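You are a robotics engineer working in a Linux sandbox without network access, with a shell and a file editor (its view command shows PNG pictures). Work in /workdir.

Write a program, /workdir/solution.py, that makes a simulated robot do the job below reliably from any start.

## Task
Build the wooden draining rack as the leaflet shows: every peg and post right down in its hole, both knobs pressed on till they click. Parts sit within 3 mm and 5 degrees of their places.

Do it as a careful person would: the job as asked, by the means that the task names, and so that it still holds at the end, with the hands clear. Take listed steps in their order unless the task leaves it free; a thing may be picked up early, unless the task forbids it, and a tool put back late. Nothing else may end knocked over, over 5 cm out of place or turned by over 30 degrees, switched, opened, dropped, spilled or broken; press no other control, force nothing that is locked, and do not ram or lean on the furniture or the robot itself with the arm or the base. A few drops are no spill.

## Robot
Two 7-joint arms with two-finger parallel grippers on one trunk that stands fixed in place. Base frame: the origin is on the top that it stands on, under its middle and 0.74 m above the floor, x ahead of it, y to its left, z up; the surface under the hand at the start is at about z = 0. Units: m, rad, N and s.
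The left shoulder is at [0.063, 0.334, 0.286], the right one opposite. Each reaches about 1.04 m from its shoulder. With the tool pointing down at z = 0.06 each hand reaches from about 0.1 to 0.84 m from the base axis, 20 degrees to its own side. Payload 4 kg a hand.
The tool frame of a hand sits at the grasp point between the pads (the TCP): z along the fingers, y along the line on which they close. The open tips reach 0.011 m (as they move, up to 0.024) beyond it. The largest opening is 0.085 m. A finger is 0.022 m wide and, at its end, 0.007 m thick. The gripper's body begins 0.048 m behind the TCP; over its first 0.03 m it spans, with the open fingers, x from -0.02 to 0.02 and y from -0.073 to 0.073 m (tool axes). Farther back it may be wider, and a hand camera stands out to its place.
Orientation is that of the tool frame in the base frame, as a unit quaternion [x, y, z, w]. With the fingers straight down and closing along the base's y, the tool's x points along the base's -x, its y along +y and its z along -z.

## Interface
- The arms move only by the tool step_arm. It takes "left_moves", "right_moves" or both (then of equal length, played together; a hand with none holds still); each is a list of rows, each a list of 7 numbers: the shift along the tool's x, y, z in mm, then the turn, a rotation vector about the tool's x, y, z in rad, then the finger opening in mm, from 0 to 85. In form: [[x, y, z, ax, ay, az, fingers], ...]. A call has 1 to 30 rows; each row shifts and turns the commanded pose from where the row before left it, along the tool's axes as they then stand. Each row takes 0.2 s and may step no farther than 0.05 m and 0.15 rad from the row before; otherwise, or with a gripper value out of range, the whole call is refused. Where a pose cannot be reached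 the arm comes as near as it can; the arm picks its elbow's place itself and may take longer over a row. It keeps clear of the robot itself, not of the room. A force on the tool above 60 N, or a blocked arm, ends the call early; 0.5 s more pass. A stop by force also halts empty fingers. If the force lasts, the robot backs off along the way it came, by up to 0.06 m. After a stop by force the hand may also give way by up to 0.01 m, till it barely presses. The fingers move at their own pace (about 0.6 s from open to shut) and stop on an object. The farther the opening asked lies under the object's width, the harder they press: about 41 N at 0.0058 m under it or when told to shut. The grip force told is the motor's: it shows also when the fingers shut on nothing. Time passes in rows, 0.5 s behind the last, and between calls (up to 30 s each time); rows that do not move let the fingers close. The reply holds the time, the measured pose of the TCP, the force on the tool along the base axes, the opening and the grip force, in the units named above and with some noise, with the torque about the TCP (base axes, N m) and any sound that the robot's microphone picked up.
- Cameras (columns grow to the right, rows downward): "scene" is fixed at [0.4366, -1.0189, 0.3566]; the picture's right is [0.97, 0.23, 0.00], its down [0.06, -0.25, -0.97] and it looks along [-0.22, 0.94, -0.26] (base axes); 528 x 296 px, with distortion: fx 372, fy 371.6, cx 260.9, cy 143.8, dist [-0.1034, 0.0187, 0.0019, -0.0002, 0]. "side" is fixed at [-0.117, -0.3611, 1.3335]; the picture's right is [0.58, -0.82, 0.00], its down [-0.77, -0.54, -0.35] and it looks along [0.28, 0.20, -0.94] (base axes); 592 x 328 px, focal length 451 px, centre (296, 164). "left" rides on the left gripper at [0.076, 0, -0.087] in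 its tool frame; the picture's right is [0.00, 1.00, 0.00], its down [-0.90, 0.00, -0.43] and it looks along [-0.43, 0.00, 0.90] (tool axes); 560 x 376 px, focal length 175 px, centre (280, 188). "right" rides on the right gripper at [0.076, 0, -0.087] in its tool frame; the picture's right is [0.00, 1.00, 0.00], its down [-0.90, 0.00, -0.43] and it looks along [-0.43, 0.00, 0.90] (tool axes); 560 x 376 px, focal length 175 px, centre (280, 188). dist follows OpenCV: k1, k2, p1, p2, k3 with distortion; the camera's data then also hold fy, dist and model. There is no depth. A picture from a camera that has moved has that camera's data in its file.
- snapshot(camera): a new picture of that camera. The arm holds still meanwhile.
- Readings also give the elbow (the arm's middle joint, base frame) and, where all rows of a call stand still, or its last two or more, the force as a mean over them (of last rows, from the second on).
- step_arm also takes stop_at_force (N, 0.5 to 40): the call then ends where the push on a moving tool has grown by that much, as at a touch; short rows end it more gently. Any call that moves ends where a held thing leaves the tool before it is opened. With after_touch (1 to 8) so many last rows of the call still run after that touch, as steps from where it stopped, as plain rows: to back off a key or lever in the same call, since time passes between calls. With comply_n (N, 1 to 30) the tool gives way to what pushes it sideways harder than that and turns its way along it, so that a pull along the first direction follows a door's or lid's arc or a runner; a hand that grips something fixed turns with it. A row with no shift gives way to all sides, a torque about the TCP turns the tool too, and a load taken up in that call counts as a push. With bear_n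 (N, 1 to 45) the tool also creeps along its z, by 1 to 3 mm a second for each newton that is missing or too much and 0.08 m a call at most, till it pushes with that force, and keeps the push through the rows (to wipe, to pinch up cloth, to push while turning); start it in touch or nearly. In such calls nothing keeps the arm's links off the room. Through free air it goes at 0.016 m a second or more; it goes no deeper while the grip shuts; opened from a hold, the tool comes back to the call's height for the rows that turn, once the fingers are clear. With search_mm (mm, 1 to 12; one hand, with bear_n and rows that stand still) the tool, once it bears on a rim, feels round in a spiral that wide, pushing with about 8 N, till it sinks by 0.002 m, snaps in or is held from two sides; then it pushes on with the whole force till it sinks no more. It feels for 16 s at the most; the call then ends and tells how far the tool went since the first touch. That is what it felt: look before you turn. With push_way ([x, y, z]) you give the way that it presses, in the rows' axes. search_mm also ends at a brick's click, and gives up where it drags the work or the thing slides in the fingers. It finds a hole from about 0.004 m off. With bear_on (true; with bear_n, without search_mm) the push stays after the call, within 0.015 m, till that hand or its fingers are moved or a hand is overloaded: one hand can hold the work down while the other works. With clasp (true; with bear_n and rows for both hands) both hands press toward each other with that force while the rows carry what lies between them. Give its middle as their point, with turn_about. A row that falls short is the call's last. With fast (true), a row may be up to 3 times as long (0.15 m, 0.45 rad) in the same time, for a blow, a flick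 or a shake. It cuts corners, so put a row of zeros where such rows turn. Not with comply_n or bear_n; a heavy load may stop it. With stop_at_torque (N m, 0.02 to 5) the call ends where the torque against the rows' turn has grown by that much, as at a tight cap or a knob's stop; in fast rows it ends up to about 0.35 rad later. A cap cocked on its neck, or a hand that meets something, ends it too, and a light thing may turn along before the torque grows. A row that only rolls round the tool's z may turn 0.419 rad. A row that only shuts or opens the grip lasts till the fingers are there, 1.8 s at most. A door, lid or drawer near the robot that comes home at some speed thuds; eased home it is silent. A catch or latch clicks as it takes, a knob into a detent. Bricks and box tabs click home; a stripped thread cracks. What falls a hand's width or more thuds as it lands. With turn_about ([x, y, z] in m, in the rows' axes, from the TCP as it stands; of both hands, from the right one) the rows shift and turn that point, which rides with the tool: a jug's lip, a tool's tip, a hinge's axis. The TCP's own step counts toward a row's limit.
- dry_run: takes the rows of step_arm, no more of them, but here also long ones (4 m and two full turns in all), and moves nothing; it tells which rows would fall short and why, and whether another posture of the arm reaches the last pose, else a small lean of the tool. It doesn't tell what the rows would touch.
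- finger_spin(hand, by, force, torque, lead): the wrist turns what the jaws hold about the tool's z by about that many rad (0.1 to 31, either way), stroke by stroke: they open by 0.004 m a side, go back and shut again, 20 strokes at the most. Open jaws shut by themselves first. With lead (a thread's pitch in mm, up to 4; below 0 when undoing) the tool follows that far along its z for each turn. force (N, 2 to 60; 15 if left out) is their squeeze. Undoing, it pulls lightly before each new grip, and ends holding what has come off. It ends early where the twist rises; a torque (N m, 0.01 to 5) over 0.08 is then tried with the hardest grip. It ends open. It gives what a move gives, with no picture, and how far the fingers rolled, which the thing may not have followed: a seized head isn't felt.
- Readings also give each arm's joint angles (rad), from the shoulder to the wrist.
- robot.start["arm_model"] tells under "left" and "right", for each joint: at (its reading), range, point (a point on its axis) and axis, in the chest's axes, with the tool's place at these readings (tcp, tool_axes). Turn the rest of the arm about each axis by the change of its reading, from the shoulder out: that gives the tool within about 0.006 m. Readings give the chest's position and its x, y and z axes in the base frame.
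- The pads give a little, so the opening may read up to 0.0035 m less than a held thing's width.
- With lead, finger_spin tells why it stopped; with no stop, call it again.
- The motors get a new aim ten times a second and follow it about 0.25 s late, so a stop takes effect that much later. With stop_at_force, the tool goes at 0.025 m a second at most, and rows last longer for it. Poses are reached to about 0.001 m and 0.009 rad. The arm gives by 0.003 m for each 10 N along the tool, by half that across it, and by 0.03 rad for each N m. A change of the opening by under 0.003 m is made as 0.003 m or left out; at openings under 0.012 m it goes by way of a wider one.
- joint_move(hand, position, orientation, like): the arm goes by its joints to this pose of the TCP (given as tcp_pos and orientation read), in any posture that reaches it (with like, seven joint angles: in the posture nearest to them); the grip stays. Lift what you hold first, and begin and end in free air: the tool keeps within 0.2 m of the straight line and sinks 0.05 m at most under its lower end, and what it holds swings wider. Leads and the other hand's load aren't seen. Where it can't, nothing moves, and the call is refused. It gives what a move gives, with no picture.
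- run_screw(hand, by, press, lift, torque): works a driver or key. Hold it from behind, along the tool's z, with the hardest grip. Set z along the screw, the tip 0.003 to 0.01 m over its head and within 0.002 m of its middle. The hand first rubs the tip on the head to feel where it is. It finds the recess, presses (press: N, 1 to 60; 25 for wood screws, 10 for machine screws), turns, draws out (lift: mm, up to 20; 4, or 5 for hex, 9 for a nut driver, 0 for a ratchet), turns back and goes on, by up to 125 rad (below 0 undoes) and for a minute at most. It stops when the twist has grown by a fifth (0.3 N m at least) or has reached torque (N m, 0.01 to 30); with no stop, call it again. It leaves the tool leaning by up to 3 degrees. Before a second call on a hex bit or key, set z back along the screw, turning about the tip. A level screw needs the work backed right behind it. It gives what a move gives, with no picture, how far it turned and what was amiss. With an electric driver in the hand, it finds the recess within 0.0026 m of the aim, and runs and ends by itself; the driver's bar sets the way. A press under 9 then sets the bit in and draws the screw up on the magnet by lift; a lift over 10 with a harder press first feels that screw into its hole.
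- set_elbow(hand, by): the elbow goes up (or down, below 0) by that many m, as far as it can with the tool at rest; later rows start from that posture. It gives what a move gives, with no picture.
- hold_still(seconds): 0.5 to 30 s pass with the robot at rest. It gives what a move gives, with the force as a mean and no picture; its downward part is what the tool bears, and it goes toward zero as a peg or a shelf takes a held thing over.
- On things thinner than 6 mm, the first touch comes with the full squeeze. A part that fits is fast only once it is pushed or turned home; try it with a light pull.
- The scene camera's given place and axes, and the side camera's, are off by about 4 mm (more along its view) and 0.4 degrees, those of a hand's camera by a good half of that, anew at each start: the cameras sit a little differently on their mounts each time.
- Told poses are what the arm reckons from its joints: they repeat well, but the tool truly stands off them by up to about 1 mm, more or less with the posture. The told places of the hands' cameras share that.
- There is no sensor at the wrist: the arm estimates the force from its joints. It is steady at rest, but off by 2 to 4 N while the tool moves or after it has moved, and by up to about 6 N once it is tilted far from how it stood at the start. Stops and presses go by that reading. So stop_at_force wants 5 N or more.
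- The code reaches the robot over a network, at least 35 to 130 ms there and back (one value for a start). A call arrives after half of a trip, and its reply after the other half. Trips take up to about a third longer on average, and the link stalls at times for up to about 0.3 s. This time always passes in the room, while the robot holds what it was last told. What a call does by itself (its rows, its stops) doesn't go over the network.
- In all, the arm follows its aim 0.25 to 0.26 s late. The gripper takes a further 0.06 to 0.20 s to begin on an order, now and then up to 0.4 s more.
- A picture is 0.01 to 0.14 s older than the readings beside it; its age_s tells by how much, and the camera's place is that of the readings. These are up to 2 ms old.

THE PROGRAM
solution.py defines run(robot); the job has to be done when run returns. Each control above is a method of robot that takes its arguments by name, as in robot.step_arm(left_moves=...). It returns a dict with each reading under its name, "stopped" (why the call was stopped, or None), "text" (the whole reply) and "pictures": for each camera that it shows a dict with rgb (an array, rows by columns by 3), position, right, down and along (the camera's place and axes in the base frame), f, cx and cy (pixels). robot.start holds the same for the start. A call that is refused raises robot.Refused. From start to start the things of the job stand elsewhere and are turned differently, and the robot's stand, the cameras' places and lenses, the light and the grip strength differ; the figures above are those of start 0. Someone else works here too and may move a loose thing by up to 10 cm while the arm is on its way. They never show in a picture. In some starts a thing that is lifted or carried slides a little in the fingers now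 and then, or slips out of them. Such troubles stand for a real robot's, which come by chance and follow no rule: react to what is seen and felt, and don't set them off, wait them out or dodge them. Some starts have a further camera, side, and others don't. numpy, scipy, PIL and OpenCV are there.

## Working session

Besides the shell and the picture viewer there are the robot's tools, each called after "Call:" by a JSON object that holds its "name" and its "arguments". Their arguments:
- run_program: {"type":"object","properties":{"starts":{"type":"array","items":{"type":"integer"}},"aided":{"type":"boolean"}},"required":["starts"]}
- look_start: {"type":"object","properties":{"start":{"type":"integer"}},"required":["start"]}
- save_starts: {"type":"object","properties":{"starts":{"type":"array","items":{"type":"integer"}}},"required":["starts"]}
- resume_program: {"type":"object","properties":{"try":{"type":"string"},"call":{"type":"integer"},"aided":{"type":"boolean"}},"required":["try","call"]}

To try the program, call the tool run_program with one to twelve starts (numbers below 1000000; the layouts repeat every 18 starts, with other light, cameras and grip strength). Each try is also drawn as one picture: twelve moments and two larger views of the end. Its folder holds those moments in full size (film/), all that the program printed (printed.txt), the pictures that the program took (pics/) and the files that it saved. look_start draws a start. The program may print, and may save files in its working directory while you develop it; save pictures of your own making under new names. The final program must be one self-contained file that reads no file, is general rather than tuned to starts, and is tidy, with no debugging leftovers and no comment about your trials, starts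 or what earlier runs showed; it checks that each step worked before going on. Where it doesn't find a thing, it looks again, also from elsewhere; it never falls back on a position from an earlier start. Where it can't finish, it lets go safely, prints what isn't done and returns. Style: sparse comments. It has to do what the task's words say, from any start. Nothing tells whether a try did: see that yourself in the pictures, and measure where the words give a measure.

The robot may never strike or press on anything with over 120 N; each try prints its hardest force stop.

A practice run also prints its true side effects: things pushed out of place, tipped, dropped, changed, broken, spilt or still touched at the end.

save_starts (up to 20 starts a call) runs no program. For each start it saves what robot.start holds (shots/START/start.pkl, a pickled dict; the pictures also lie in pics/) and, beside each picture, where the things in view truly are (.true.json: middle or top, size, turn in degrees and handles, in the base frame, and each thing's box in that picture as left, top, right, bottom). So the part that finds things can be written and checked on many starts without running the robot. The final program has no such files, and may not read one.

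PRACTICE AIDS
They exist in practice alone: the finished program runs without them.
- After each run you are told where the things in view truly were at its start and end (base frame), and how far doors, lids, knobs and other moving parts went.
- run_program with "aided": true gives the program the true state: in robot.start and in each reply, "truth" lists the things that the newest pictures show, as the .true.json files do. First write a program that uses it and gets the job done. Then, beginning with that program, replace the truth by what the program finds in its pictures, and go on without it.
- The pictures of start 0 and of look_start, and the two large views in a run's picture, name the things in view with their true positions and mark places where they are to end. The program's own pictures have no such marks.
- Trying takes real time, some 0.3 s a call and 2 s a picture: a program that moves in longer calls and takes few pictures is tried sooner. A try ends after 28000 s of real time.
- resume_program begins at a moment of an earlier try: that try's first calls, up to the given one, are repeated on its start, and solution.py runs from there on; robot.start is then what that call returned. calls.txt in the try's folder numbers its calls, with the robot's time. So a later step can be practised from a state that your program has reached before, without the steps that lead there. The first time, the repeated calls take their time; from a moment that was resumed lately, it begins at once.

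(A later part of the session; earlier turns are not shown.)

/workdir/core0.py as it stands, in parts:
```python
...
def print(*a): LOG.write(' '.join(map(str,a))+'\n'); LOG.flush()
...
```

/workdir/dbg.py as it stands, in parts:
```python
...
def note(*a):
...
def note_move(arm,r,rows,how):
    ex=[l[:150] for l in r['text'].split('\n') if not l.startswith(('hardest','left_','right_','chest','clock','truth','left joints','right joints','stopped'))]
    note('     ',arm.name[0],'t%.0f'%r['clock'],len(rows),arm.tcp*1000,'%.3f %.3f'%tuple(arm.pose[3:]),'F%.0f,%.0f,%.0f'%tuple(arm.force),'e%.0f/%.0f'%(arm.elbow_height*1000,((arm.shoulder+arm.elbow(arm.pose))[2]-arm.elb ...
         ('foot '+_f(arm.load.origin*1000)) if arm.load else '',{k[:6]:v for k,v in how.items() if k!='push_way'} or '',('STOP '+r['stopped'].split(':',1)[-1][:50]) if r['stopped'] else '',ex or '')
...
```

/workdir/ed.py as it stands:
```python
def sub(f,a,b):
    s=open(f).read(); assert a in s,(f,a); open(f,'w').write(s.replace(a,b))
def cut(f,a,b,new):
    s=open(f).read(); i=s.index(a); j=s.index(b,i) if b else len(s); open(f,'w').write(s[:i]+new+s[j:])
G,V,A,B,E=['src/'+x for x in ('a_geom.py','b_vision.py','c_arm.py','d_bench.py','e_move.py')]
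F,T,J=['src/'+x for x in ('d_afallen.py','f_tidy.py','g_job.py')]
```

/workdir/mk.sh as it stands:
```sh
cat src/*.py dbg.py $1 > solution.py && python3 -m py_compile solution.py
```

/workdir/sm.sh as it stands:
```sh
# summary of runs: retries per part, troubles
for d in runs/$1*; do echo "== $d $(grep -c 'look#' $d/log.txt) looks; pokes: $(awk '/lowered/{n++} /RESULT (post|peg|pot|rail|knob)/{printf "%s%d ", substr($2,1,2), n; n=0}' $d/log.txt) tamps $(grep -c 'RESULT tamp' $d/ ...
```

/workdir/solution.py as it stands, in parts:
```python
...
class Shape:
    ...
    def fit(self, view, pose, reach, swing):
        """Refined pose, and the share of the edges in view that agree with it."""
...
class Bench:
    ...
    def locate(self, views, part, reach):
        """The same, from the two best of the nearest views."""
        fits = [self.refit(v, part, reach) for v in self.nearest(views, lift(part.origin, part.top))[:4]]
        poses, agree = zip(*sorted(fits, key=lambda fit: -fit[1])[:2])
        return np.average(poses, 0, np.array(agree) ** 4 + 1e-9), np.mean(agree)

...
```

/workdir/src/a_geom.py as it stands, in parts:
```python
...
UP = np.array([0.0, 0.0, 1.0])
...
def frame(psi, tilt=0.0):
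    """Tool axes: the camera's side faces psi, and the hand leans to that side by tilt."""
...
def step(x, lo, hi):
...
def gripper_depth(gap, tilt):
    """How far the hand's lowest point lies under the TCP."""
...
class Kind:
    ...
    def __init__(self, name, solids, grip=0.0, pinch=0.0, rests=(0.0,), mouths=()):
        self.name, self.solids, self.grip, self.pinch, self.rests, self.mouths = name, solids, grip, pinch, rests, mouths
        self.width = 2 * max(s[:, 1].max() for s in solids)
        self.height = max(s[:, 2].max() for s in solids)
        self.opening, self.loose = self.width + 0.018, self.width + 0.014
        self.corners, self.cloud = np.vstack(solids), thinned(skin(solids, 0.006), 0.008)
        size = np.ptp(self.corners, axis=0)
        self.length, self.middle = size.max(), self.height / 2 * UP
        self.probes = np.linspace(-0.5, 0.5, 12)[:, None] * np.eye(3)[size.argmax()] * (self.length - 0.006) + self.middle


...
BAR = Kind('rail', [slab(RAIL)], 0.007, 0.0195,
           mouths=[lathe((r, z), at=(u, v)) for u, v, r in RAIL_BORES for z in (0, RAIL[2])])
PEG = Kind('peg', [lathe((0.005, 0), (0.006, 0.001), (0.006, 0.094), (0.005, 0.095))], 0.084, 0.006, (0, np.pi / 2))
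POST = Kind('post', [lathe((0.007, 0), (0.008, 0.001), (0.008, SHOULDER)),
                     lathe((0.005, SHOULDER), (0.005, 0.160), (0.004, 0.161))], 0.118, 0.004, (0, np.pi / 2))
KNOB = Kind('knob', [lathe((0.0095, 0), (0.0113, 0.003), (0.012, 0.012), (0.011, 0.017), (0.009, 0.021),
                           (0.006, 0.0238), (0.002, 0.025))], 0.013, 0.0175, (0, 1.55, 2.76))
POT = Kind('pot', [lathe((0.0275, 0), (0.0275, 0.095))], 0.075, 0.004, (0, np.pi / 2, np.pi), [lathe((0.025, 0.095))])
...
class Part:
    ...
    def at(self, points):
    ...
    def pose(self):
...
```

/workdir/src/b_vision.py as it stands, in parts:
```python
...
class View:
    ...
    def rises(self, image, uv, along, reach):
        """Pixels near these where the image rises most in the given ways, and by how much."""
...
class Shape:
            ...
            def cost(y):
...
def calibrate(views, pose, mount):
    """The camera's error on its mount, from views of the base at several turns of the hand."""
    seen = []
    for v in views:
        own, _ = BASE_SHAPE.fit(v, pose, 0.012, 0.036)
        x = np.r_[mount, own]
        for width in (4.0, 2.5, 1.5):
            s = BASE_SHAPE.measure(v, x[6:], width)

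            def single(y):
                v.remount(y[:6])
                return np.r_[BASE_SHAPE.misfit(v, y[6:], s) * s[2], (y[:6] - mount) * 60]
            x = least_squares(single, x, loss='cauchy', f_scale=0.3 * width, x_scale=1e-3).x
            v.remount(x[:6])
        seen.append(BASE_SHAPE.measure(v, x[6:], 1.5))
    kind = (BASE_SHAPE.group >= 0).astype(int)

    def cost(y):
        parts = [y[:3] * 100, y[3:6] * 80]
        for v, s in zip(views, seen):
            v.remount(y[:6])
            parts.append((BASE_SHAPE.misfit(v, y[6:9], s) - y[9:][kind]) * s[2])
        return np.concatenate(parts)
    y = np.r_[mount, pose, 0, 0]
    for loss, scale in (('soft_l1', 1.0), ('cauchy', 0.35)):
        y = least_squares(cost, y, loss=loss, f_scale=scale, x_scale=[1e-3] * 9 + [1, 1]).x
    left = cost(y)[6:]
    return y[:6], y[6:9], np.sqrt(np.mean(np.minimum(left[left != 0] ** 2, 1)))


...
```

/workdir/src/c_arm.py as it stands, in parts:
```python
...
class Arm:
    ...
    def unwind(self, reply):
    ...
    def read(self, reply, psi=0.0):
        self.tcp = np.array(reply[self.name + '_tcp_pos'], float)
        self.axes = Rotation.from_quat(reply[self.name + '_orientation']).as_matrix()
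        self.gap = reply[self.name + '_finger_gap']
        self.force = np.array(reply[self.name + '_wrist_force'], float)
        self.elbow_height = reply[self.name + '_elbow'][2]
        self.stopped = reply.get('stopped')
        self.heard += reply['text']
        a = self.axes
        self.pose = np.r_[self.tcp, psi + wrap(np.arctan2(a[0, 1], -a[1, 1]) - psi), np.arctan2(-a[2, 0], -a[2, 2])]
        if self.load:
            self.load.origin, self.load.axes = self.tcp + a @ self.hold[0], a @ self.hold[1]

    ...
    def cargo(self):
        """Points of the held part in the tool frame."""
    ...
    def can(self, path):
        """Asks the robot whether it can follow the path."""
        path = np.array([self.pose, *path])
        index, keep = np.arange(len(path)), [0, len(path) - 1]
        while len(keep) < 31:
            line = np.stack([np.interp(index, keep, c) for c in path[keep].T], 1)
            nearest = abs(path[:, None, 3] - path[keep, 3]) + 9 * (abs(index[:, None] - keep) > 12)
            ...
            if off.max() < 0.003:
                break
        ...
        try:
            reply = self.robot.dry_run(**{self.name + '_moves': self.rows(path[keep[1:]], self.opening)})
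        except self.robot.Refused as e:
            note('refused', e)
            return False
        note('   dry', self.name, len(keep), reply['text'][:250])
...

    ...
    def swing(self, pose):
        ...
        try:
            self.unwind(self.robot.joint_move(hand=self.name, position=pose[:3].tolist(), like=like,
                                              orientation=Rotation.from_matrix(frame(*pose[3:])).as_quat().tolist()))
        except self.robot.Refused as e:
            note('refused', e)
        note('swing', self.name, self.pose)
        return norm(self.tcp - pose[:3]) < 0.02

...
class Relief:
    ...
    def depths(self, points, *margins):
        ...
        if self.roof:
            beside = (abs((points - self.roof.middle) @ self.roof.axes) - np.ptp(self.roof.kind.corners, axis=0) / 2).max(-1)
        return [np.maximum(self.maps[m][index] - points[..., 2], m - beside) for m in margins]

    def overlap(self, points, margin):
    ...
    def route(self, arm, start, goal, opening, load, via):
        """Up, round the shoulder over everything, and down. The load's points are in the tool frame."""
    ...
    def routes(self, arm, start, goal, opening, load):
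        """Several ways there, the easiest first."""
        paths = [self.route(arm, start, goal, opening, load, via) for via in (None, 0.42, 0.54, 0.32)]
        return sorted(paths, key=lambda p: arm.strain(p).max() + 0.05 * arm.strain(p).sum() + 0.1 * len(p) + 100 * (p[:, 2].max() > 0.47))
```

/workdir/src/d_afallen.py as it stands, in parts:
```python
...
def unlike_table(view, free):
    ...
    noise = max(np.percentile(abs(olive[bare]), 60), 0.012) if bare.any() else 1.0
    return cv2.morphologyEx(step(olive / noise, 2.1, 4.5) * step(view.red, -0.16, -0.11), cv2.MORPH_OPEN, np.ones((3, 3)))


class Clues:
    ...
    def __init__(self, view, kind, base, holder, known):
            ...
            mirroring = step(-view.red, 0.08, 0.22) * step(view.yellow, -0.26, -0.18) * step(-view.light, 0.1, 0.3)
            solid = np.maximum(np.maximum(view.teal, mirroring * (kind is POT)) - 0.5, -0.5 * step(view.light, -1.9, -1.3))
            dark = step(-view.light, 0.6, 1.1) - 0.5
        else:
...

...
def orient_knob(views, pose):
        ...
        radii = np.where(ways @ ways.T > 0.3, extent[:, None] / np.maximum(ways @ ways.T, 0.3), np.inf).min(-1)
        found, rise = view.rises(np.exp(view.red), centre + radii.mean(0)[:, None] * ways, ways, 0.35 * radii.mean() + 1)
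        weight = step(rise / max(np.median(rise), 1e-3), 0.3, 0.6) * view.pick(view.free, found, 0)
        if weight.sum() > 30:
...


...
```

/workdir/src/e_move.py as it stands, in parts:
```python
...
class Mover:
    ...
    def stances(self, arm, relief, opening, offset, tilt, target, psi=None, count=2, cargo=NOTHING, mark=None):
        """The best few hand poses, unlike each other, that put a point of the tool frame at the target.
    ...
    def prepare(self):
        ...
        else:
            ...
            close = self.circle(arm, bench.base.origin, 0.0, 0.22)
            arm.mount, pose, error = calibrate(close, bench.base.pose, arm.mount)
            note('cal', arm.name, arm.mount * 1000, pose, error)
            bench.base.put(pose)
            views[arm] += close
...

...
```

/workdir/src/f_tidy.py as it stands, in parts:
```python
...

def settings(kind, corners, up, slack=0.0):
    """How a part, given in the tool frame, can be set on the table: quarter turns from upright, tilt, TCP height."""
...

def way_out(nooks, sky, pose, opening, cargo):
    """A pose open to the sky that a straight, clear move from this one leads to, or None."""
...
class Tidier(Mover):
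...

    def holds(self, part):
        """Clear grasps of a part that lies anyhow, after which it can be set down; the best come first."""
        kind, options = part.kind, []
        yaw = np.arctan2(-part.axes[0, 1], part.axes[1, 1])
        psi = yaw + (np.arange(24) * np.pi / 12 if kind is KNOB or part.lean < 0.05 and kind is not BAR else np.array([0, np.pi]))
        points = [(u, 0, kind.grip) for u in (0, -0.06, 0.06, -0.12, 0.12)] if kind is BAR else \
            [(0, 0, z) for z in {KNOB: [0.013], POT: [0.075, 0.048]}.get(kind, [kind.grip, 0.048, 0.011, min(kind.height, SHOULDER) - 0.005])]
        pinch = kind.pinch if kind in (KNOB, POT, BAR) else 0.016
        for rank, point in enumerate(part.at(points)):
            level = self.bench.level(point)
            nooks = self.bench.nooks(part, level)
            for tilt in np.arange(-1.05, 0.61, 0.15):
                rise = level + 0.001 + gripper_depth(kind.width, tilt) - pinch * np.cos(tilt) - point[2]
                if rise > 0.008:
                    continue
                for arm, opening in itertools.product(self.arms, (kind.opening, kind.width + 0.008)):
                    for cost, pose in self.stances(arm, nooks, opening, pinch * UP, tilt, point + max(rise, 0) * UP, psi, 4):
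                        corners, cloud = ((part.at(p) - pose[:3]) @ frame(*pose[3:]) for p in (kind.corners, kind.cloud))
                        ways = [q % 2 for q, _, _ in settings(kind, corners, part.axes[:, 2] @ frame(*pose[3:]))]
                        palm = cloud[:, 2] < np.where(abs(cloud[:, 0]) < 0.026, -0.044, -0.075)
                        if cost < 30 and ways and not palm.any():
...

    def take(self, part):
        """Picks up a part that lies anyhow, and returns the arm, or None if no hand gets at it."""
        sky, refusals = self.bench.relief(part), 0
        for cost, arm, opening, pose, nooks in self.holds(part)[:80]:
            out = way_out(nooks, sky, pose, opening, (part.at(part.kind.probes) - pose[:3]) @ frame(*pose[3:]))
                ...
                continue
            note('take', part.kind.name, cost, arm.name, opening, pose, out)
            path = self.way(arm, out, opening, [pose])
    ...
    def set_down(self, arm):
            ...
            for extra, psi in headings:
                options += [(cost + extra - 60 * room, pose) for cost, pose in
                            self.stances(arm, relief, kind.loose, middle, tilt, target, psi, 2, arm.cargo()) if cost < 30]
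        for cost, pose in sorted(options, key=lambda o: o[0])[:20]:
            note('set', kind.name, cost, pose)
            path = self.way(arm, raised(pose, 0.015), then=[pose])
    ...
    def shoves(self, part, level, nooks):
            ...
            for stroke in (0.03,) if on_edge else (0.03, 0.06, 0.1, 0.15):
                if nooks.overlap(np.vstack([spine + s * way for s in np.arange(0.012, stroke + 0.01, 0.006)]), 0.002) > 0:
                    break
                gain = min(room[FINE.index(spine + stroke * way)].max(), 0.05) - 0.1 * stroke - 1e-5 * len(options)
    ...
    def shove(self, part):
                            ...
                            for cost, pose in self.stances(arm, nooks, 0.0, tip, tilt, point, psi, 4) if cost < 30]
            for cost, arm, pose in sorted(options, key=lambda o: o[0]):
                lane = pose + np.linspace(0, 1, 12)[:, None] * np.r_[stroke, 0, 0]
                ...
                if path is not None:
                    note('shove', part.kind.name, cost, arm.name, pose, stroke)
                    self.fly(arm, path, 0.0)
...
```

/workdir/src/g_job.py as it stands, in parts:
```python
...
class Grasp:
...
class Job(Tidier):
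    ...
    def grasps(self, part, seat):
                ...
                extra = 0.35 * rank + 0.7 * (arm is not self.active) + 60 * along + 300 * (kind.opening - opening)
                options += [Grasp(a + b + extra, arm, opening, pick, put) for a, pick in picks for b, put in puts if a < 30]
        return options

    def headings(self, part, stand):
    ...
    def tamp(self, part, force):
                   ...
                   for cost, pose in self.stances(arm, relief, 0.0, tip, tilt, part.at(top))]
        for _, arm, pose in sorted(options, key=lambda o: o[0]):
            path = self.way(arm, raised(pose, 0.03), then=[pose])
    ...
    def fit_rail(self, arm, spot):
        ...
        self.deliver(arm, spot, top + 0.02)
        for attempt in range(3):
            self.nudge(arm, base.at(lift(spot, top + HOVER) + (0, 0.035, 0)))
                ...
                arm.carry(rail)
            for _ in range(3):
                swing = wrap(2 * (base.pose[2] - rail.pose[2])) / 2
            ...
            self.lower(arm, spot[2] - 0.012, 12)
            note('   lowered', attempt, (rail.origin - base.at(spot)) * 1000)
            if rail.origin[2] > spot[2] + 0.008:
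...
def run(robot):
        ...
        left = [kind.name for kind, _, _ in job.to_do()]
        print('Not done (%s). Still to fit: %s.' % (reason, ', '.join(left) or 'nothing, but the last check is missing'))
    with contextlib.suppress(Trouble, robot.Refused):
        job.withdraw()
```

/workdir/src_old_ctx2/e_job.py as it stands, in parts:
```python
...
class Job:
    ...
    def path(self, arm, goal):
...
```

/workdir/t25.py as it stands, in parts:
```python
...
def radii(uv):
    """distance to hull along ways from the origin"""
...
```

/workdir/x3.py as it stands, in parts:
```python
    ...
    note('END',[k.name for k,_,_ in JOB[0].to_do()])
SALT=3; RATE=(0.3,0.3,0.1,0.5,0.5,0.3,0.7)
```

Call:
{"name": "run_program", "arguments": {"starts": [449]}}

```text
start 449: the program ran to its end; ended at 681 s after 454 calls; force stops 0; side effects: none; picture: runs/026_start449/film.png
truly, at the start (base frame, m): rack base middle [0.238, 0.025, 0.015], turned 122.0 degrees; plate peg middle [0.18, 0.233, 0.056], turned -90.0 degrees; plate peg middle [0.181, 0.278, 0.056], turned -90.0 degrees; plate peg middle [0.225, 0.232, 0.056], turned -90.0 degrees; plate peg middle [0.226, 0.277, 0.056], turned -90.0 degrees; plate peg middle [0.27, 0.232, 0.056], turned -90.0 degrees; plate peg middle [0.271, 0.277, 0.056], turned -90.0 degrees; plate peg middle [0.315, 0.232, 0.056], turned -90.0 degrees; plate peg middle [0.316, 0.277, 0.056], turned -90.0 degrees; rail post middle [0.36, 0.231, 0.089], turned -90.0 degrees; rail post middle [0.361, 0.276, 0.089], turned -90.0 degrees; cloth rail middle [0.422, 0.029, 0.007], turned 86.0 degrees; cutlery pot middle [0.448, -0.301, 0.048], turned 78.0 degrees; rail knob middle [0.355, -0.21, 0.013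], turned -92.0 degrees; rail knob middle [0.265, -0.181, 0.013], turned -175.0 degrees; rack leaflet middle [0.605, 0.02, 0.133], turned -88.0 degrees
truly, at the end (base frame, m): rack base middle [0.238, 0.025, 0.015], turned 122.0 degrees; plate peg middle [0.295, 0.019, 0.058], turned 76.0 degrees; plate peg middle [0.274, 0.053, 0.058], turned 17.0 degrees; plate peg middle [0.337, -0.049, 0.058], turned -5.0 degrees; plate peg middle [0.316, -0.015, 0.058], turned 23.0 degrees; plate peg middle [0.246, -0.011, 0.058], turned -29.0 degrees; plate peg middle [0.225, 0.023, 0.058], turned -58.0 degrees; plate peg middle [0.288, -0.079, 0.058], turned 13.0 degrees; plate peg middle [0.267, -0.045, 0.058], turned -53.0 degrees; rail post middle [0.26, -0.111, 0.091], turned -52.0 degrees; rail post middle [0.126, 0.107, 0.091], turned -154.0 degrees; cloth rail middle [0.193, -0.003, 0.152], turned 122.0 degrees; cutlery pot middle [0.21, 0.108, 0.058], turned 36.0 degrees; rail knob middle [0.26, -0.111, 0.172], turned -136.0 degrees; rail knob middle [0.126, 0.107, 0.172], turned 163.0 degrees; plinth ring middle [0.273, -0.765, 0.007], turned -90.0 degrees
truly, parts that move: white pizza box lid flap turns from 90 (shut) to 0 (open) degrees: 0 at the start, 0 to 0 on the way, 0 at the end
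```

```bash
cd /workdir && sh sm.sh 026; grep -n -B3 -A2 "search" runs/026*/log.txt | cut -c1-330; awk 'length>120{print FILENAME": "FNR": "length}' src/*.py
```

```text
== runs/026_start449 98 looks; pokes: po1 po1 ra1 kn1 kn1 pe1 pe1 pe1 pe1 pe1 pe1 pe1 pe1 po1  tamps 0 swings 1 maxcost 44.110 
src/a_geom.py: 172: 121
src/a_geom.py: 179: 122
src/c_arm.py: 229: 125
src/c_arm.py: 270: 138
src/d_afallen.py: 17: 122
src/d_afallen.py: 31: 123
src/d_afallen.py: 153: 121
src/f_tidy.py: 45: 130
src/f_tidy.py: 47: 142
src/f_tidy.py: 57: 125
src/f_tidy.py: 58: 121
src/f_tidy.py: 62: 159
src/f_tidy.py: 100: 122
src/f_tidy.py: 127: 122
src/g_job.py: 55: 124
src/g_job.py: 375: 121
```

```bash
cd /workdir && cat > /tmp/e.py <<'EOF'
from ed import *
sub(G,"""        self.name, self.solids, self.grip, self.pinch, self.rests, self.mouths = name, solids, grip, pinch, rests, mouths
""","""        self.name, self.solids, self.mouths = name, solids, mouths
        self.grip, self.pinch, self.rests = grip, pinch, rests
""")
sub(G,"""        self.probes = np.linspace(-0.5, 0.5, 12)[:, None] * np.eye(3)[size.argmax()] * (self.length - 0.006) + self.middle
""","""        spine = np.eye(3)[size.argmax()] * (self.length - 0.006)
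        self.probes = self.middle + np.linspace(-0.5, 0.5, 12)[:, None] * spine
""")
sub(A,"""            beside = (abs((points - self.roof.middle) @ self.roof.axes) - np.ptp(self.roof.kind.corners, axis=0) / 2).max(-1)
""","""            half = np.ptp(self.roof.kind.corners, axis=0) / 2
            beside = (abs((points - self.roof.middle) @ self.roof.axes) - half).max(-1)
""")
sub(A,"""        paths = [self.route(arm, start, goal, opening, load, via) for via in (None, 0.42, 0.54, 0.32)]
        return sorted(paths, key=lambda p: arm.strain(p).max() + 0.05 * arm.strain(p).sum() + 0.1 * len(p) + 100 * (p[:, 2].max() > 0.47))
""","""        def effort(path):
            strain = arm.strain(path)
            return strain.max() + 0.05 * strain.sum() + 0.1 * len(path) + 100 * (path[:, 2].max() > 0.47)
        return sorted((self.route(arm, start, goal, opening, load, via) for via in (None, 0.42, 0.54, 0.32)), key=effort)
""")
sub(A,"""        return sorted((self.route(arm, start, goal, opening, load, via) for via in (None, 0.42, 0.54, 0.32)), key=effort)
""","""        paths = [self.route(arm, start, goal, opening, load, via) for via in (None, 0.42, 0.54, 0.32)]
        return sorted(paths, key=effort)
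""")
sub(A,"""        except self.robot.Refused as e:
            note('refused', e)
            return False""","""        except self.robot.Refused:
            note('refused')
            return False""")
sub(A,"""        try:
            self.unwind(self.robot.joint_move(hand=self.name, position=pose[:3].tolist(), like=like,
                                              orientation=Rotation.from_matrix(frame(*pose[3:])).as_quat().tolist()))
        except self.robot.Refused as e:
            note('refused', e)
""","""        with contextlib.suppress(self.robot.Refused):
            self.unwind(self.robot.joint_move(hand=self.name, position=pose[:3].tolist(), like=like,
                                              orientation=Rotation.from_matrix(frame(*pose[3:])).as_quat().tolist()))
""")
sub(F,"""    return cv2.morphologyEx(step(olive / noise, 2.1, 4.5) * step(view.red, -0.16, -0.11), cv2.MORPH_OPEN, np.ones((3, 3)))
""","""    odd = step(olive / noise, 2.1, 4.5) * step(view.red, -0.16, -0.11)
    return cv2.morphologyEx(odd, cv2.MORPH_OPEN, np.ones((3, 3)))
""")
sub(F,"""            solid = np.maximum(np.maximum(view.teal, mirroring * (kind is POT)) - 0.5, -0.5 * step(view.light, -1.9, -1.3))
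""","""            teal = np.maximum(view.teal, mirroring * (kind is POT))
            solid = np.maximum(teal - 0.5, -0.5 * step(view.light, -1.9, -1.3))
""")
sub(F,"""        found, rise = view.rises(np.exp(view.red), centre + radii.mean(0)[:, None] * ways, ways, 0.35 * radii.mean() + 1)
""","""        rim = centre + radii.mean(0)[:, None] * ways
        found, rise = view.rises(np.exp(view.red), rim, ways, 0.35 * radii.mean() + 1)
""")
cut(T,"""    def holds(self, part):""","""    def take(self, part):""",'''    def holds(self, part):
        """Clear grasps of a part that lies anyhow, after which it can be set down; the best come first."""
        kind, options = part.kind, []
        any_side = kind is KNOB or part.lean < 0.05 and kind is not BAR
        psi = np.arctan2(-part.axes[0, 1], part.axes[1, 1]) + np.arange(0, 24, 1 if any_side else 12) * np.pi / 12
        pinch = kind.pinch if kind in (KNOB, POT, BAR) else 0.016
        for rank, point in enumerate(part.at(GRIP_POINTS[kind])):
            level = self.bench.level(point)
            nooks = self.bench.nooks(part, level)
            for arm, opening, tilt in itertools.product(self.arms, (kind.opening, kind.width + 0.008),
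                                                        np.arange(-1.05, 0.61, 0.15)):
                rise = max(level + 0.001 + gripper_depth(kind.width, tilt) - pinch * np.cos(tilt) - point[2], 0)
                if rise > 0.008:
                    continue
                extra = 0.3 * rank + abs(tilt) + 200 * (kind.opening - opening) + (arm is not self.active)
                options += [(cost + extra + bother(part, pose), arm, opening, pose, nooks) for cost, pose in
                            self.stances(arm, nooks, opening, pinch * UP, tilt, point + rise * UP, psi, 4) if cost < 30]
        return sorted((o for o in options if o[0] < np.inf), key=lambda o: o[0])

''')
sub(T,"""def settings(kind,""","""GRIP_POINTS = {BAR: [(u, 0, BAR.grip) for u in (0, -0.06, 0.06, -0.12, 0.12)],
               PEG: [(0, 0, z) for z in (PEG.grip, 0.048, 0.011, 0.09)],
               POST: [(0, 0, z) for z in (POST.grip, 0.048, 0.011, 0.13)],
               POT: [(0, 0, z) for z in (POT.grip, 0.048)], KNOB: [(0, 0, KNOB.grip)]}


def settings(kind,""")
sub(T,"""def way_out(""",'''def bother(part, pose):
    """What it costs to stand the part up again from this grasp."""
    axes = frame(*pose[3:])
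    corners, cloud = ((part.at(p) - pose[:3]) @ axes for p in (part.kind.corners, part.kind.cloud))
    if (cloud[:, 2] < np.where(abs(cloud[:, 0]) < 0.026, -0.044, -0.075)).any():
        return np.inf
    up = part.axes[:, 2] @ axes
    relays = [quarters % 2 for quarters, _, _ in settings(part.kind, corners, up)]
    return 9 * min(relays, default=np.inf) + 3 * abs(up[1])


def way_out(''')
sub(T,"""                options += [(cost + extra - 60 * room, pose) for cost, pose in
                            self.stances(arm, relief, kind.loose, middle, tilt, target, psi, 2, arm.cargo()) if cost < 30]
""","""                found = self.stances(arm, relief, kind.loose, middle, tilt, target, psi, 2, arm.cargo())
                options += [(cost + extra - 60 * room, pose) for cost, pose in found if cost < 30]
""")
sub(T,"""                if nooks.overlap(np.vstack([spine + s * way for s in np.arange(0.012, stroke + 0.01, 0.006)]), 0.002) > 0:
""","""                swept = np.vstack([spine + s * way for s in np.arange(0.012, stroke + 0.01, 0.006)])
                if nooks.overlap(swept, 0.002) > 0:
""")
sub(J,"""                options += [Grasp(a + b + extra, arm, opening, pick, put) for a, pick in picks for b, put in puts if a < 30]
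""","""                options += [Grasp(a + b + extra, arm, opening, pick, put)
                            for a, pick in picks for b, put in puts if a < 30]
""")
sub(J,"""        print('Not done (%s). Still to fit: %s.' % (reason, ', '.join(left) or 'nothing, but the last check is missing'))
""","""        print('Not done (%s). Still to do: %s.' % (reason, ', '.join(left + ['the last check'])))
""")
sub(J,"for attempt in range(3):","for _ in range(3):")
sub(J,"note('   lowered', attempt,","note('   lowered', 0,")
sub(T,"for cost, arm, opening, pose, nooks in self.holds(part)[:80]:","for _, arm, opening, pose, nooks in self.holds(part)[:80]:")
sub(T,"note('take', part.kind.name, cost,","note('take', part.kind.name, _,")
sub(T,"for cost, pose in sorted(options, key=lambda o: o[0])[:20]:\n            note('set', kind.name, cost,","for _, pose in sorted(options, key=lambda o: o[0])[:20]:\n            note('set', kind.name, _,")
sub(T,"for cost, arm, pose in sorted(options, key=lambda o: o[0]):","for _, arm, pose in sorted(options, key=lambda o: o[0]):")
sub(T,"note('shove', part.kind.name, cost,","note('shove', part.kind.name, _,")
EOF
PYTHONPATH=. python3 /tmp/e.py
cat > lint.py <<'EOF'
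import ast,sys,re,symtable,builtins
src=open(sys.argv[1]).read(); tree=ast.parse(src)
for i,l in enumerate(src.split('\n'),1):
    if len(l)>120: print('long',i,len(l))
names=[n.id for n in ast.walk(tree) if isinstance(n,ast.Name) and isinstance(n.ctx,ast.Load)]
attrs=[n.attr for n in ast.walk(tree) if isinstance(n,ast.Attribute) and isinstance(n.ctx,ast.Load)]
strs=[n.value for n in ast.walk(tree) if isinstance(n,ast.Constant) and isinstance(n.value,str)]
for n in ast.walk(tree):
    if isinstance(n,(ast.FunctionDef,ast.ClassDef)) and n.name not in names+attrs and not n.name.startswith('__') and n.name!='run': print('unused def',n.name)
    if isinstance(n,ast.Attribute) and isinstance(n.ctx,ast.Store) and n.attr not in attrs+strs: print('unused attr',n.attr,n.lineno)
    if isinstance(n,(ast.Import,ast.ImportFrom)):
        for a in n.names:
            if (a.asname or a.name) not in names: print('unused import',a.name)
    if isinstance(n,ast.FunctionDef):
        loads={m.id for m in ast.walk(n) if isinstance(m,ast.Name) and isinstance(m.ctx,ast.Load)}|{m.target.id for m in ast.walk(n) if isinstance(m,ast.AugAssign) and isinstance(m.target,ast.Name)}
        st={m.id for m in ast.walk(n) if isinstance(m,ast.Name) and isinstance(m.ctx,ast.Store)}|{a.arg for a in n.args.args}
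        for x in st-loads-{'_','self'}: print('unused local',n.name,x)
top={m.id for n in tree.body if isinstance(n,ast.Assign) for m in ast.walk(n) if isinstance(m,ast.Name) and isinstance(m.ctx,ast.Store)}
for x in top:
    if x not in names+attrs: print('unused global',x)
t=symtable.symtable(src,'s','exec'); G={s.get_name() for s in t.get_symbols() if s.is_assigned() or s.is_imported()}|set(dir(builtins))
def walk(t):
    for s in t.get_symbols():
        if s.is_global() and s.is_referenced() and s.get_name() not in G: print('undefined',t.get_name(),s.get_name())
    for c in t.get_children(): walk(c)
walk(t)
EOF
cat > fin.sh <<'EOF'
cat src/*.py | grep -vE "^\s*note(_move)?\(" > clean.py && python3 -m py_compile clean.py && python3 lint.py clean.py && wc -l clean.py
EOF
sh fin.sh
```

```text
unused local prepare error
unused attr force 608
undefined top self
2002 clean.py
```

```bash
cd /workdir && grep -h "^cal" runs/02*/log.txt | awk '{print $NF}' | sort -n | awk '{a[NR]=$1} END{print a[1],a[int(NR/2)],a[NR],NR}'; cat > /tmp/e.py <<'EOF'
from ed import *
sub(A,"""        self.force = np.array(reply[self.name + '_wrist_force'], float)
""","")
sub('dbg.py',"tuple(arm.force)","tuple(r[arm.name+'_wrist_force'])")
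sub(V,"""    left = cost(y)[6:]
    return y[:6], y[6:9], np.sqrt(np.mean(np.minimum(left[left != 0] ** 2, 1)))
""","""    return y[:6], y[6:9]
""")
sub(E,"""            arm.mount, pose, error = calibrate(close, bench.base.pose, arm.mount)
            note('cal', arm.name, arm.mount * 1000, pose, error)
""","""            arm.mount, pose = calibrate(close, bench.base.pose, arm.mount)
            note('cal', arm.name, len(close), arm.mount * 1000, pose)
""")
EOF
PYTHONPATH=. python3 /tmp/e.py; sh fin.sh; grep -n "calibrate(" *.py | grep -v "^solution\|^clean" | head
```

```text
0.111 0.155 0.246 54
undefined top self
2000 clean.py
e1.py:145:    def calibrate(self, arm):
e1.py:155:        mount, pose, error = calibrate(views, base.pose, arm.mount)
e1.py:171:            views[arm] += self.calibrate(arm)
t1.py:19:        m,p,e=calibrate(vs,b+[0.002,-0.002,0.01],np.zeros(6)); print('   cal',(m*1000).round(1),((p-b)*1000).round(1),round(e,2),[((BASE_SHAPE.fit([v],p)[0]-p)*1000).round(1).tolist() for v in vs],round(time.time()-t0,1))
x_core.py:55:    A.mount,b,e=calibrate(V,b,A.mount); log('cal',A.mount,b,e)
```

```bash
cd /workdir && cat > /tmp/e.py <<'EOF'
from ed import *
sub(B,"""        poses, agree = zip(*sorted(fits, key=lambda fit: -fit[1])[:2])
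""","""        poses, agree = zip(*sorted(fits + [(part.pose, 0.0)], key=lambda fit: -fit[1])[:2])
""")
sub('x3.py',"SALT=3; RATE=(0.3,0.3,0.1,0.5,0.5,0.3,0.7)","SALT=4; RATE=(0.1,0.1,0.6,0.6,0.6,0.05,0.7)")
EOF
PYTHONPATH=. python3 /tmp/e.py; sh fin.sh; sh mk.sh x3.py
```

```text
undefined top self
2000 clean.py
```

Call:
{"name": "run_program", "arguments": {"starts": [452,453,454,466,458,459], "aided": true}}

```text
start 452: the program ran to its end; ended at 3252 s after 1698 calls; force stops 0; side effects: none; picture: runs/027_start452/film.png
truly, at the start (base frame, m): rack base middle [0.3, 0.028, 0.015], turned -97.0 degrees; plate peg middle [0.171, 0.271, 0.056], turned -101.0 degrees; plate peg middle [0.179, 0.315, 0.056], turned -101.0 degrees; plate peg middle [0.215, 0.263, 0.056], turned -101.0 degrees; plate peg middle [0.224, 0.307, 0.056], turned -101.0 degrees; plate peg middle [0.259, 0.254, 0.056], turned -101.0 degrees; plate peg middle [0.268, 0.298, 0.056], turned -101.0 degrees; plate peg middle [0.303, 0.245, 0.056], turned -101.0 degrees; plate peg middle [0.312, 0.289, 0.056], turned -101.0 degrees; rail post middle [0.347, 0.237, 0.089], turned -101.0 degrees; rail post middle [0.356, 0.281, 0.089], turned -101.0 degrees; cloth rail middle [0.425, -0.033, 0.007], turned -91.0 degrees; cutlery pot middle [0.391, -0.286, 0.048], turned 116.0 degrees; rail knob middle [0.177, -0.15, 0.013], turned -140.0 degrees; rail knob middle [0.277, -0.219, 0.013], turned 14.0 degrees; peg holder middle [0.263, 0.276, 0.012], turned -101.0 degrees
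truly, at the end (base frame, m): rack base middle [0.301, 0.028, 0.015], turned -97.0 degrees; plate peg middle [0.259, 0.069, 0.058], turned -159.0 degrees; plate peg middle [0.254, 0.029, 0.058], turned -93.0 degrees; plate peg middle [0.268, 0.148, 0.058], turned 74.0 degrees; plate peg middle [0.263, 0.108, 0.058], turned 139.0 degrees; plate peg middle [0.316, 0.062, 0.058], turned 114.0 degrees; plate peg middle [0.312, 0.022, 0.058], turned 91.0 degrees; plate peg middle [0.326, 0.141, 0.058], turned 162.0 degrees; plate peg middle [0.321, 0.101, 0.058], turned 83.0 degrees; rail post middle [0.367, 0.149, 0.091], turned -20.0 degrees; rail post middle [0.338, -0.105, 0.091], turned -146.0 degrees; cloth rail middle [0.352, 0.022, 0.152], turned -97.0 degrees; cutlery pot middle [0.27, -0.053, 0.058], turned -51.0 degrees; rail knob middle [0.367, 0.149, 0.172], turned 167.0 degrees; rail knob middle [0.338, -0.105, 0.172], turned -59.0 degrees; plinth ring middle [0.273, -0.765, 0.007], turned -90.0 degrees
truly, parts that move: white pizza box right lid wing turns from 90 (shut) to 0 (open) degrees: 0 at the start, 0 to 0 on the way, 0 at the end; white pizza box lid flap turns from 90 (shut) to 0 (open) degrees: 0 at the start, 0 to 0 on the way, 0 at the end; white pizza box lid turns from 90 (shut) to 0 (open) degrees: 0 at the start, 0 to 0 on the way, 0 at the end
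Looking again: the rail was dropped on purpose
Looking again: the rail is not where it was
Looking again: the knob was dropped on purpose
Looking again: the knob was dropped on purpose
Looking again: the knob does not go onto its post
Looking again: the knob does not go onto its post
Looking again: the knob does not click
Looking again: the knob does not go onto its post
Looking again: the knob does not go onto its post
Looking again: the knob does not go onto its post
Looking again: the knob does not click
Looking again: the peg was dropped on purpose
Looking again: the pot was dropped on purpose

start 453: the program ran to its end; ended at 847 s after 549 calls; force stops 0; side effects: none; picture: runs/027_start453/film.png
truly, at the start (base frame, m): rack base middle [0.302, -0.069, 0.015], turned -89.0 degrees; plate peg middle [0.181, 0.231, 0.056], turned -92.0 degrees; plate peg middle [0.183, 0.276, 0.056], turned -92.0 degrees; plate peg middle [0.226, 0.229, 0.056], turned -92.0 degrees; plate peg middle [0.228, 0.274, 0.056], turned -92.0 degrees; plate peg middle [0.271, 0.228, 0.056], turned -92.0 degrees; plate peg middle [0.273, 0.273, 0.056], turned -92.0 degrees; plate peg middle [0.316, 0.226, 0.056], turned -92.0 degrees; plate peg middle [0.318, 0.271, 0.056], turned -92.0 degrees; rail post middle [0.361, 0.225, 0.089], turned -92.0 degrees; rail post middle [0.363, 0.27, 0.089], turned -92.0 degrees; cloth rail middle [0.431, -0.219, 0.007], turned -82.0 degrees; cutlery pot middle [0.351, -0.318, 0.048], turned 175.0 degrees; rail knob middle [0.271, -0.316, 0.013], turned 96.0 degrees; rail knob middle [0.258, -0.358, 0.013], turned 0.0 degrees; rack leaflet middle [0.587, -0.04, 0.133], turned -90.0 degrees
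truly, at the end (base frame, m): rack base middle [0.302, -0.069, 0.015], turned -89.0 degrees; plate peg middle [0.255, -0.035, 0.058], turned -155.0 degrees; plate peg middle [0.256, -0.076, 0.058], turned -167.0 degrees; plate peg middle [0.253, 0.044, 0.058], turned 163.0 degrees; plate peg middle [0.254, 0.005, 0.058], turned 170.0 degrees; plate peg middle [0.313, -0.034, 0.058], turned 130.0 degrees; plate peg middle [0.314, -0.074, 0.058], turned 94.0 degrees; plate peg middle [0.311, 0.046, 0.058], turned 138.0 degrees; plate peg middle [0.312, 0.006, 0.058], turned -173.0 degrees; rail post middle [0.35, 0.06, 0.091], turned -25.0 degrees; rail post middle [0.357, -0.196, 0.091], turned -142.0 degrees; cloth rail middle [0.354, -0.069, 0.152], turned -89.0 degrees; cutlery pot middle [0.283, -0.154, 0.058], turned -80.0 degrees; rail knob middle [0.357, -0.196, 0.172], turned 101.0 degrees; rail knob middle [0.35, 0.06, 0.172], turned -110.0 degrees; base seal middle [0.238, -0.53, 0.023], turned -90.0 degrees
truly, parts that move: white pizza box lid flap turns from 90 (shut) to 0 (open) degrees: 0 at the start, 0 to 0 on the way, 0 at the end; white pizza box right lid wing turns from 90 (shut) to 0 (open) degrees: 0 at the start, 0 to 0 on the way, 0 at the end
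Looking again: the peg was dropped on purpose

start 454: the program ran to its end; ended at 724 s after 381 calls; force stops 0; side effects: none; picture: runs/027_start454/film.png
truly, at the start (base frame, m): rack base middle [0.238, -0.025, 0.015], turned -78.0 degrees; plate peg middle [0.143, 0.183, 0.056], turned -78.0 degrees; plate peg middle [0.133, 0.227, 0.056], turned -78.0 degrees; plate peg middle [0.187, 0.192, 0.056], turned -78.0 degrees; plate peg middle [0.177, 0.236, 0.056], turned -78.0 degrees; plate peg middle [0.231, 0.202, 0.056], turned -78.0 degrees; plate peg middle [0.221, 0.246, 0.056], turned -78.0 degrees; plate peg middle [0.275, 0.211, 0.056], turned -78.0 degrees; plate peg middle [0.265, 0.255, 0.056], turned -78.0 degrees; rail post middle [0.319, 0.221, 0.089], turned -78.0 degrees; rail post middle [0.309, 0.265, 0.089], turned -78.0 degrees; cloth rail middle [0.428, -0.094, 0.007], turned 84.0 degrees; cutlery pot middle [0.326, -0.272, 0.048], turned 132.0 degrees; rail knob middle [0.156, -0.224, 0.013], turned -62.0 degrees; rail knob middle [0.254, -0.308, 0.013], turned 55.0 degrees; rack leaflet middle [0.587, -0.04, 0.133], turned -90.0 degrees
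truly, at the end (base frame, m): rack base middle [0.238, -0.025, 0.015], turned -78.0 degrees; plate peg middle [0.143, 0.183, 0.056], turned -78.0 degrees; plate peg middle [0.134, 0.226, 0.056], turned -78.0 degrees; plate peg middle [0.187, 0.192, 0.056], turned -78.0 degrees; plate peg middle [0.177, 0.236, 0.056], turned -78.0 degrees; plate peg middle [0.231, 0.202, 0.056], turned -78.0 degrees; plate peg middle [0.221, 0.246, 0.056], turned -78.0 degrees; plate peg middle [0.275, 0.211, 0.056], turned -78.0 degrees; plate peg middle [0.265, 0.255, 0.056], turned -78.0 degrees; rail post middle [0.262, 0.111, 0.091], turned -89.0 degrees; rail post middle [0.316, -0.138, 0.091], turned -125.0 degrees; cloth rail middle [0.289, -0.014, 0.152], turned 102.0 degrees; cutlery pot middle [0.269, -0.243, 0.048], turned 131.0 degrees; rail knob middle [0.262, 0.111, 0.172], turned 24.0 degrees; rail knob middle [0.267, -0.236, 0.018], turned 70.0 degrees; base seal middle [0.238, -0.53, 0.023], turned -90.0 degrees
truly, parts that move: white pizza box lid flap turns from 90 (shut) to 0 (open) degrees: 0 at the start, 0 to 0 on the way, 0 at the end
Looking again: the rail was dropped on purpose
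Looking again: the knob is not where it was
Looking again: the left hand met something
Looking again: the knob was dropped on purpose
Not done (no hand gets at the knob). Still to do: knob, peg, peg, peg, peg, peg, peg, peg, peg, pot, the last check.

start 466: the program ran to its end; ended at 1329 s after 753 calls; force stops 0; side effects: none; picture: runs/027_start466/film.png
truly, at the start (base frame, m): rack base middle [0.281, 0.034, 0.015], turned -88.0 degrees; plate peg middle [0.183, 0.237, 0.056], turned -72.0 degrees; plate peg middle [0.169, 0.28, 0.056], turned -72.0 degrees; plate peg middle [0.226, 0.251, 0.056], turned -72.0 degrees; plate peg middle [0.211, 0.294, 0.056], turned -72.0 degrees; plate peg middle [0.268, 0.266, 0.056], turned -72.0 degrees; plate peg middle [0.254, 0.308, 0.056], turned -72.0 degrees; plate peg middle [0.311, 0.28, 0.056], turned -72.0 degrees; plate peg middle [0.297, 0.322, 0.056], turned -72.0 degrees; rail post middle [0.354, 0.294, 0.089], turned -72.0 degrees; rail post middle [0.339, 0.337, 0.089], turned -72.0 degrees; cloth rail middle [0.419, 0.02, 0.007], turned 97.0 degrees; cutlery pot middle [0.322, -0.233, 0.048], turned -157.0 degrees; rail knob middle [0.137, -0.053, 0.013], turned 86.0 degrees; rail knob middle [0.214, -0.347, 0.013], turned 116.0 degrees; rack leaflet middle [0.604, 0.045, 0.133], turned -96.0 degrees
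truly, at the end (base frame, m): rack base middle [0.281, 0.034, 0.015], turned -88.0 degrees; plate peg middle [0.233, 0.067, 0.058], turned -162.0 degrees; plate peg middle [0.235, 0.027, 0.058], turned -165.0 degrees; plate peg middle [0.23, 0.147, 0.058], turned 126.0 degrees; plate peg middle [0.232, 0.107, 0.058], turned 156.0 degrees; plate peg middle [0.291, 0.069, 0.058], turned 131.0 degrees; plate peg middle [0.293, 0.029, 0.058], turned 117.0 degrees; plate peg middle [0.288, 0.149, 0.058], turned 167.0 degrees; plate peg middle [0.29, 0.109, 0.058], turned 92.0 degrees; rail post middle [0.327, 0.164, 0.091], turned -20.0 degrees; rail post middle [0.338, -0.092, 0.091], turned -130.0 degrees; cloth rail middle [0.333, 0.036, 0.152], turned 92.0 degrees; cutlery pot middle [0.265, -0.053, 0.058], turned 63.0 degrees; rail knob middle [0.328, 0.164, 0.172], turned 122.0 degrees; rail knob middle [0.338, -0.092, 0.172], turned 97.0 degrees; plinth ring middle [0.273, -0.765, 0.007], turned -90.0 degrees
truly, parts that move: white pizza box lid flap turns from 90 (shut) to 0 (open) degrees: 0 at the start, 0 to 0 on the way, 0 at the end
Looking again: the rail was dropped on purpose
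Looking again: the knob is not where it was
Looking again: the knob was dropped on purpose
Looking again: the peg was dropped on purpose
Looking again: the pot was dropped on purpose

start 458: the program ran to its end; ended at 2286 s after 1337 calls; force stops 0; side effects: none; picture: runs/027_start458/film.png
truly, at the start (base frame, m): rack base middle [0.253, -0.07, 0.015], turned -41.0 degrees; plate peg middle [0.221, 0.131, 0.056], turned -65.0 degrees; plate peg middle [0.202, 0.172, 0.056], turned -65.0 degrees; plate peg middle [0.262, 0.15, 0.056], turned -65.0 degrees; plate peg middle [0.243, 0.191, 0.056], turned -65.0 degrees; plate peg middle [0.303, 0.169, 0.056], turned -65.0 degrees; plate peg middle [0.284, 0.21, 0.056], turned -65.0 degrees; plate peg middle [0.344, 0.188, 0.056], turned -65.0 degrees; plate peg middle [0.325, 0.229, 0.056], turned -65.0 degrees; rail post middle [0.384, 0.207, 0.089], turned -65.0 degrees; rail post middle [0.365, 0.247, 0.089], turned -65.0 degrees; cloth rail middle [0.473, -0.236, 0.007], turned 87.0 degrees; cutlery pot middle [0.377, -0.285, 0.048], turned 72.0 degrees; rail knob middle [0.306, -0.289, 0.013], turned -45.0 degrees; rail knob middle [0.386, -0.397, 0.013], turned 158.0 degrees; rack leaflet middle [0.623, -0.116, 0.133], turned -89.0 degrees
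truly, at the end (base frame, m): rack base middle [0.253, -0.07, 0.015], turned -41.0 degrees; plate peg middle [0.197, -0.082, 0.058], turned -160.0 degrees; plate peg middle [0.227, -0.108, 0.058], turned 100.0 degrees; plate peg middle [0.136, -0.029, 0.058], turned -153.0 degrees; plate peg middle [0.166, -0.056, 0.058], turned -168.0 degrees; plate peg middle [0.234, -0.038, 0.058], turned -155.0 degrees; plate peg middle [0.265, -0.064, 0.058], turned 159.0 degrees; plate peg middle [0.174, 0.015, 0.058], turned 153.0 degrees; plate peg middle [0.204, -0.012, 0.058], turned 31.0 degrees; rail post middle [0.19, 0.053, 0.091], turned 85.0 degrees; rail post middle [0.384, -0.114, 0.091], turned -106.0 degrees; cloth rail middle [0.288, -0.031, 0.152], turned 139.0 degrees; cutlery pot middle [0.305, -0.14, 0.058], turned -150.0 degrees; rail knob middle [0.384, -0.114, 0.172], turned 57.0 degrees; rail knob middle [0.19, 0.053, 0.172], turned -21.0 degrees; base seal middle [0.288, -0.58, 0.023], turned -90.0 degrees
truly, parts that move: white pizza box right lid wing turns from 90 (shut) to 0 (open) degrees: 0 at the start, 0 to 0 on the way, 0 at the end; white pizza box lid flap turns from 90 (shut) to 0 (open) degrees: 0 at the start, 0 to 0 on the way, 0 at the end
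Looking again: the knob is not where it was
Looking again: the peg was dropped on purpose
Looking again: the peg slipped out of the fingers
Looking again: the pot was dropped on purpose

start 459: the program ran to its end; ended at 1186 s after 730 calls; force stops 0; side effects: none; picture: runs/027_start459/film.png
truly, at the start (base frame, m): rack base middle [0.202, -0.075, 0.015], turned -88.0 degrees; plate peg middle [0.279, 0.228, 0.056], turned -123.0 degrees; plate peg middle [0.303, 0.266, 0.056], turned -123.0 degrees; plate peg middle [0.317, 0.204, 0.056], turned -123.0 degrees; plate peg middle [0.341, 0.242, 0.056], turned -123.0 degrees; plate peg middle [0.355, 0.179, 0.056], turned -123.0 degrees; plate peg middle [0.379, 0.217, 0.056], turned -123.0 degrees; plate peg middle [0.392, 0.155, 0.056], turned -123.0 degrees; plate peg middle [0.417, 0.193, 0.056], turned -123.0 degrees; rail post middle [0.43, 0.131, 0.089], turned -123.0 degrees; rail post middle [0.455, 0.168, 0.089], turned -123.0 degrees; cloth rail middle [0.416, -0.105, 0.007], turned -128.0 degrees; cutlery pot middle [0.341, -0.341, 0.048], turned -5.0 degrees; rail knob middle [0.201, -0.288, 0.013], turned -114.0 degrees; rail knob middle [0.334, -0.261, 0.013], turned -98.0 degrees; peg holder middle [0.367, 0.198, 0.012], turned -123.0 degrees
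truly, at the end (base frame, m): rack base middle [0.202, -0.075, 0.015], turned -88.0 degrees; plate peg middle [0.155, -0.042, 0.058], turned -145.0 degrees; plate peg middle [0.156, -0.082, 0.058], turned 147.0 degrees; plate peg middle [0.152, 0.038, 0.058], turned 100.0 degrees; plate peg middle [0.153, -0.002, 0.058], turned 140.0 degrees; plate peg middle [0.213, -0.039, 0.058], turned 128.0 degrees; plate peg middle [0.214, -0.08, 0.058], turned 84.0 degrees; plate peg middle [0.209, 0.04, 0.058], turned 105.0 degrees; plate peg middle [0.211, 0.0, 0.058], turned 82.0 degrees; rail post middle [0.249, 0.055, 0.091], turned -133.0 degrees; rail post middle [0.259, -0.201, 0.091], turned -174.0 degrees; cloth rail middle [0.253, -0.073, 0.152], turned -88.0 degrees; cutlery pot middle [0.185, -0.161, 0.058], turned -107.0 degrees; rail knob middle [0.249, 0.055, 0.172], turned 9.0 degrees; rail knob middle [0.259, -0.201, 0.172], turned -160.0 degrees; base seal middle [0.288, -0.58, 0.023], turned -90.0 degrees
truly, parts that move: white pizza box right lid wing turns from 90 (shut) to 0 (open) degrees: 0 at the start, 0 to 0 on the way, 0 at the end
Looking again: the rail was dropped on purpose
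Looking again: the knob was dropped on purpose
Looking again: the knob was dropped on purpose
Looking again: the pot was dropped on purpose
```

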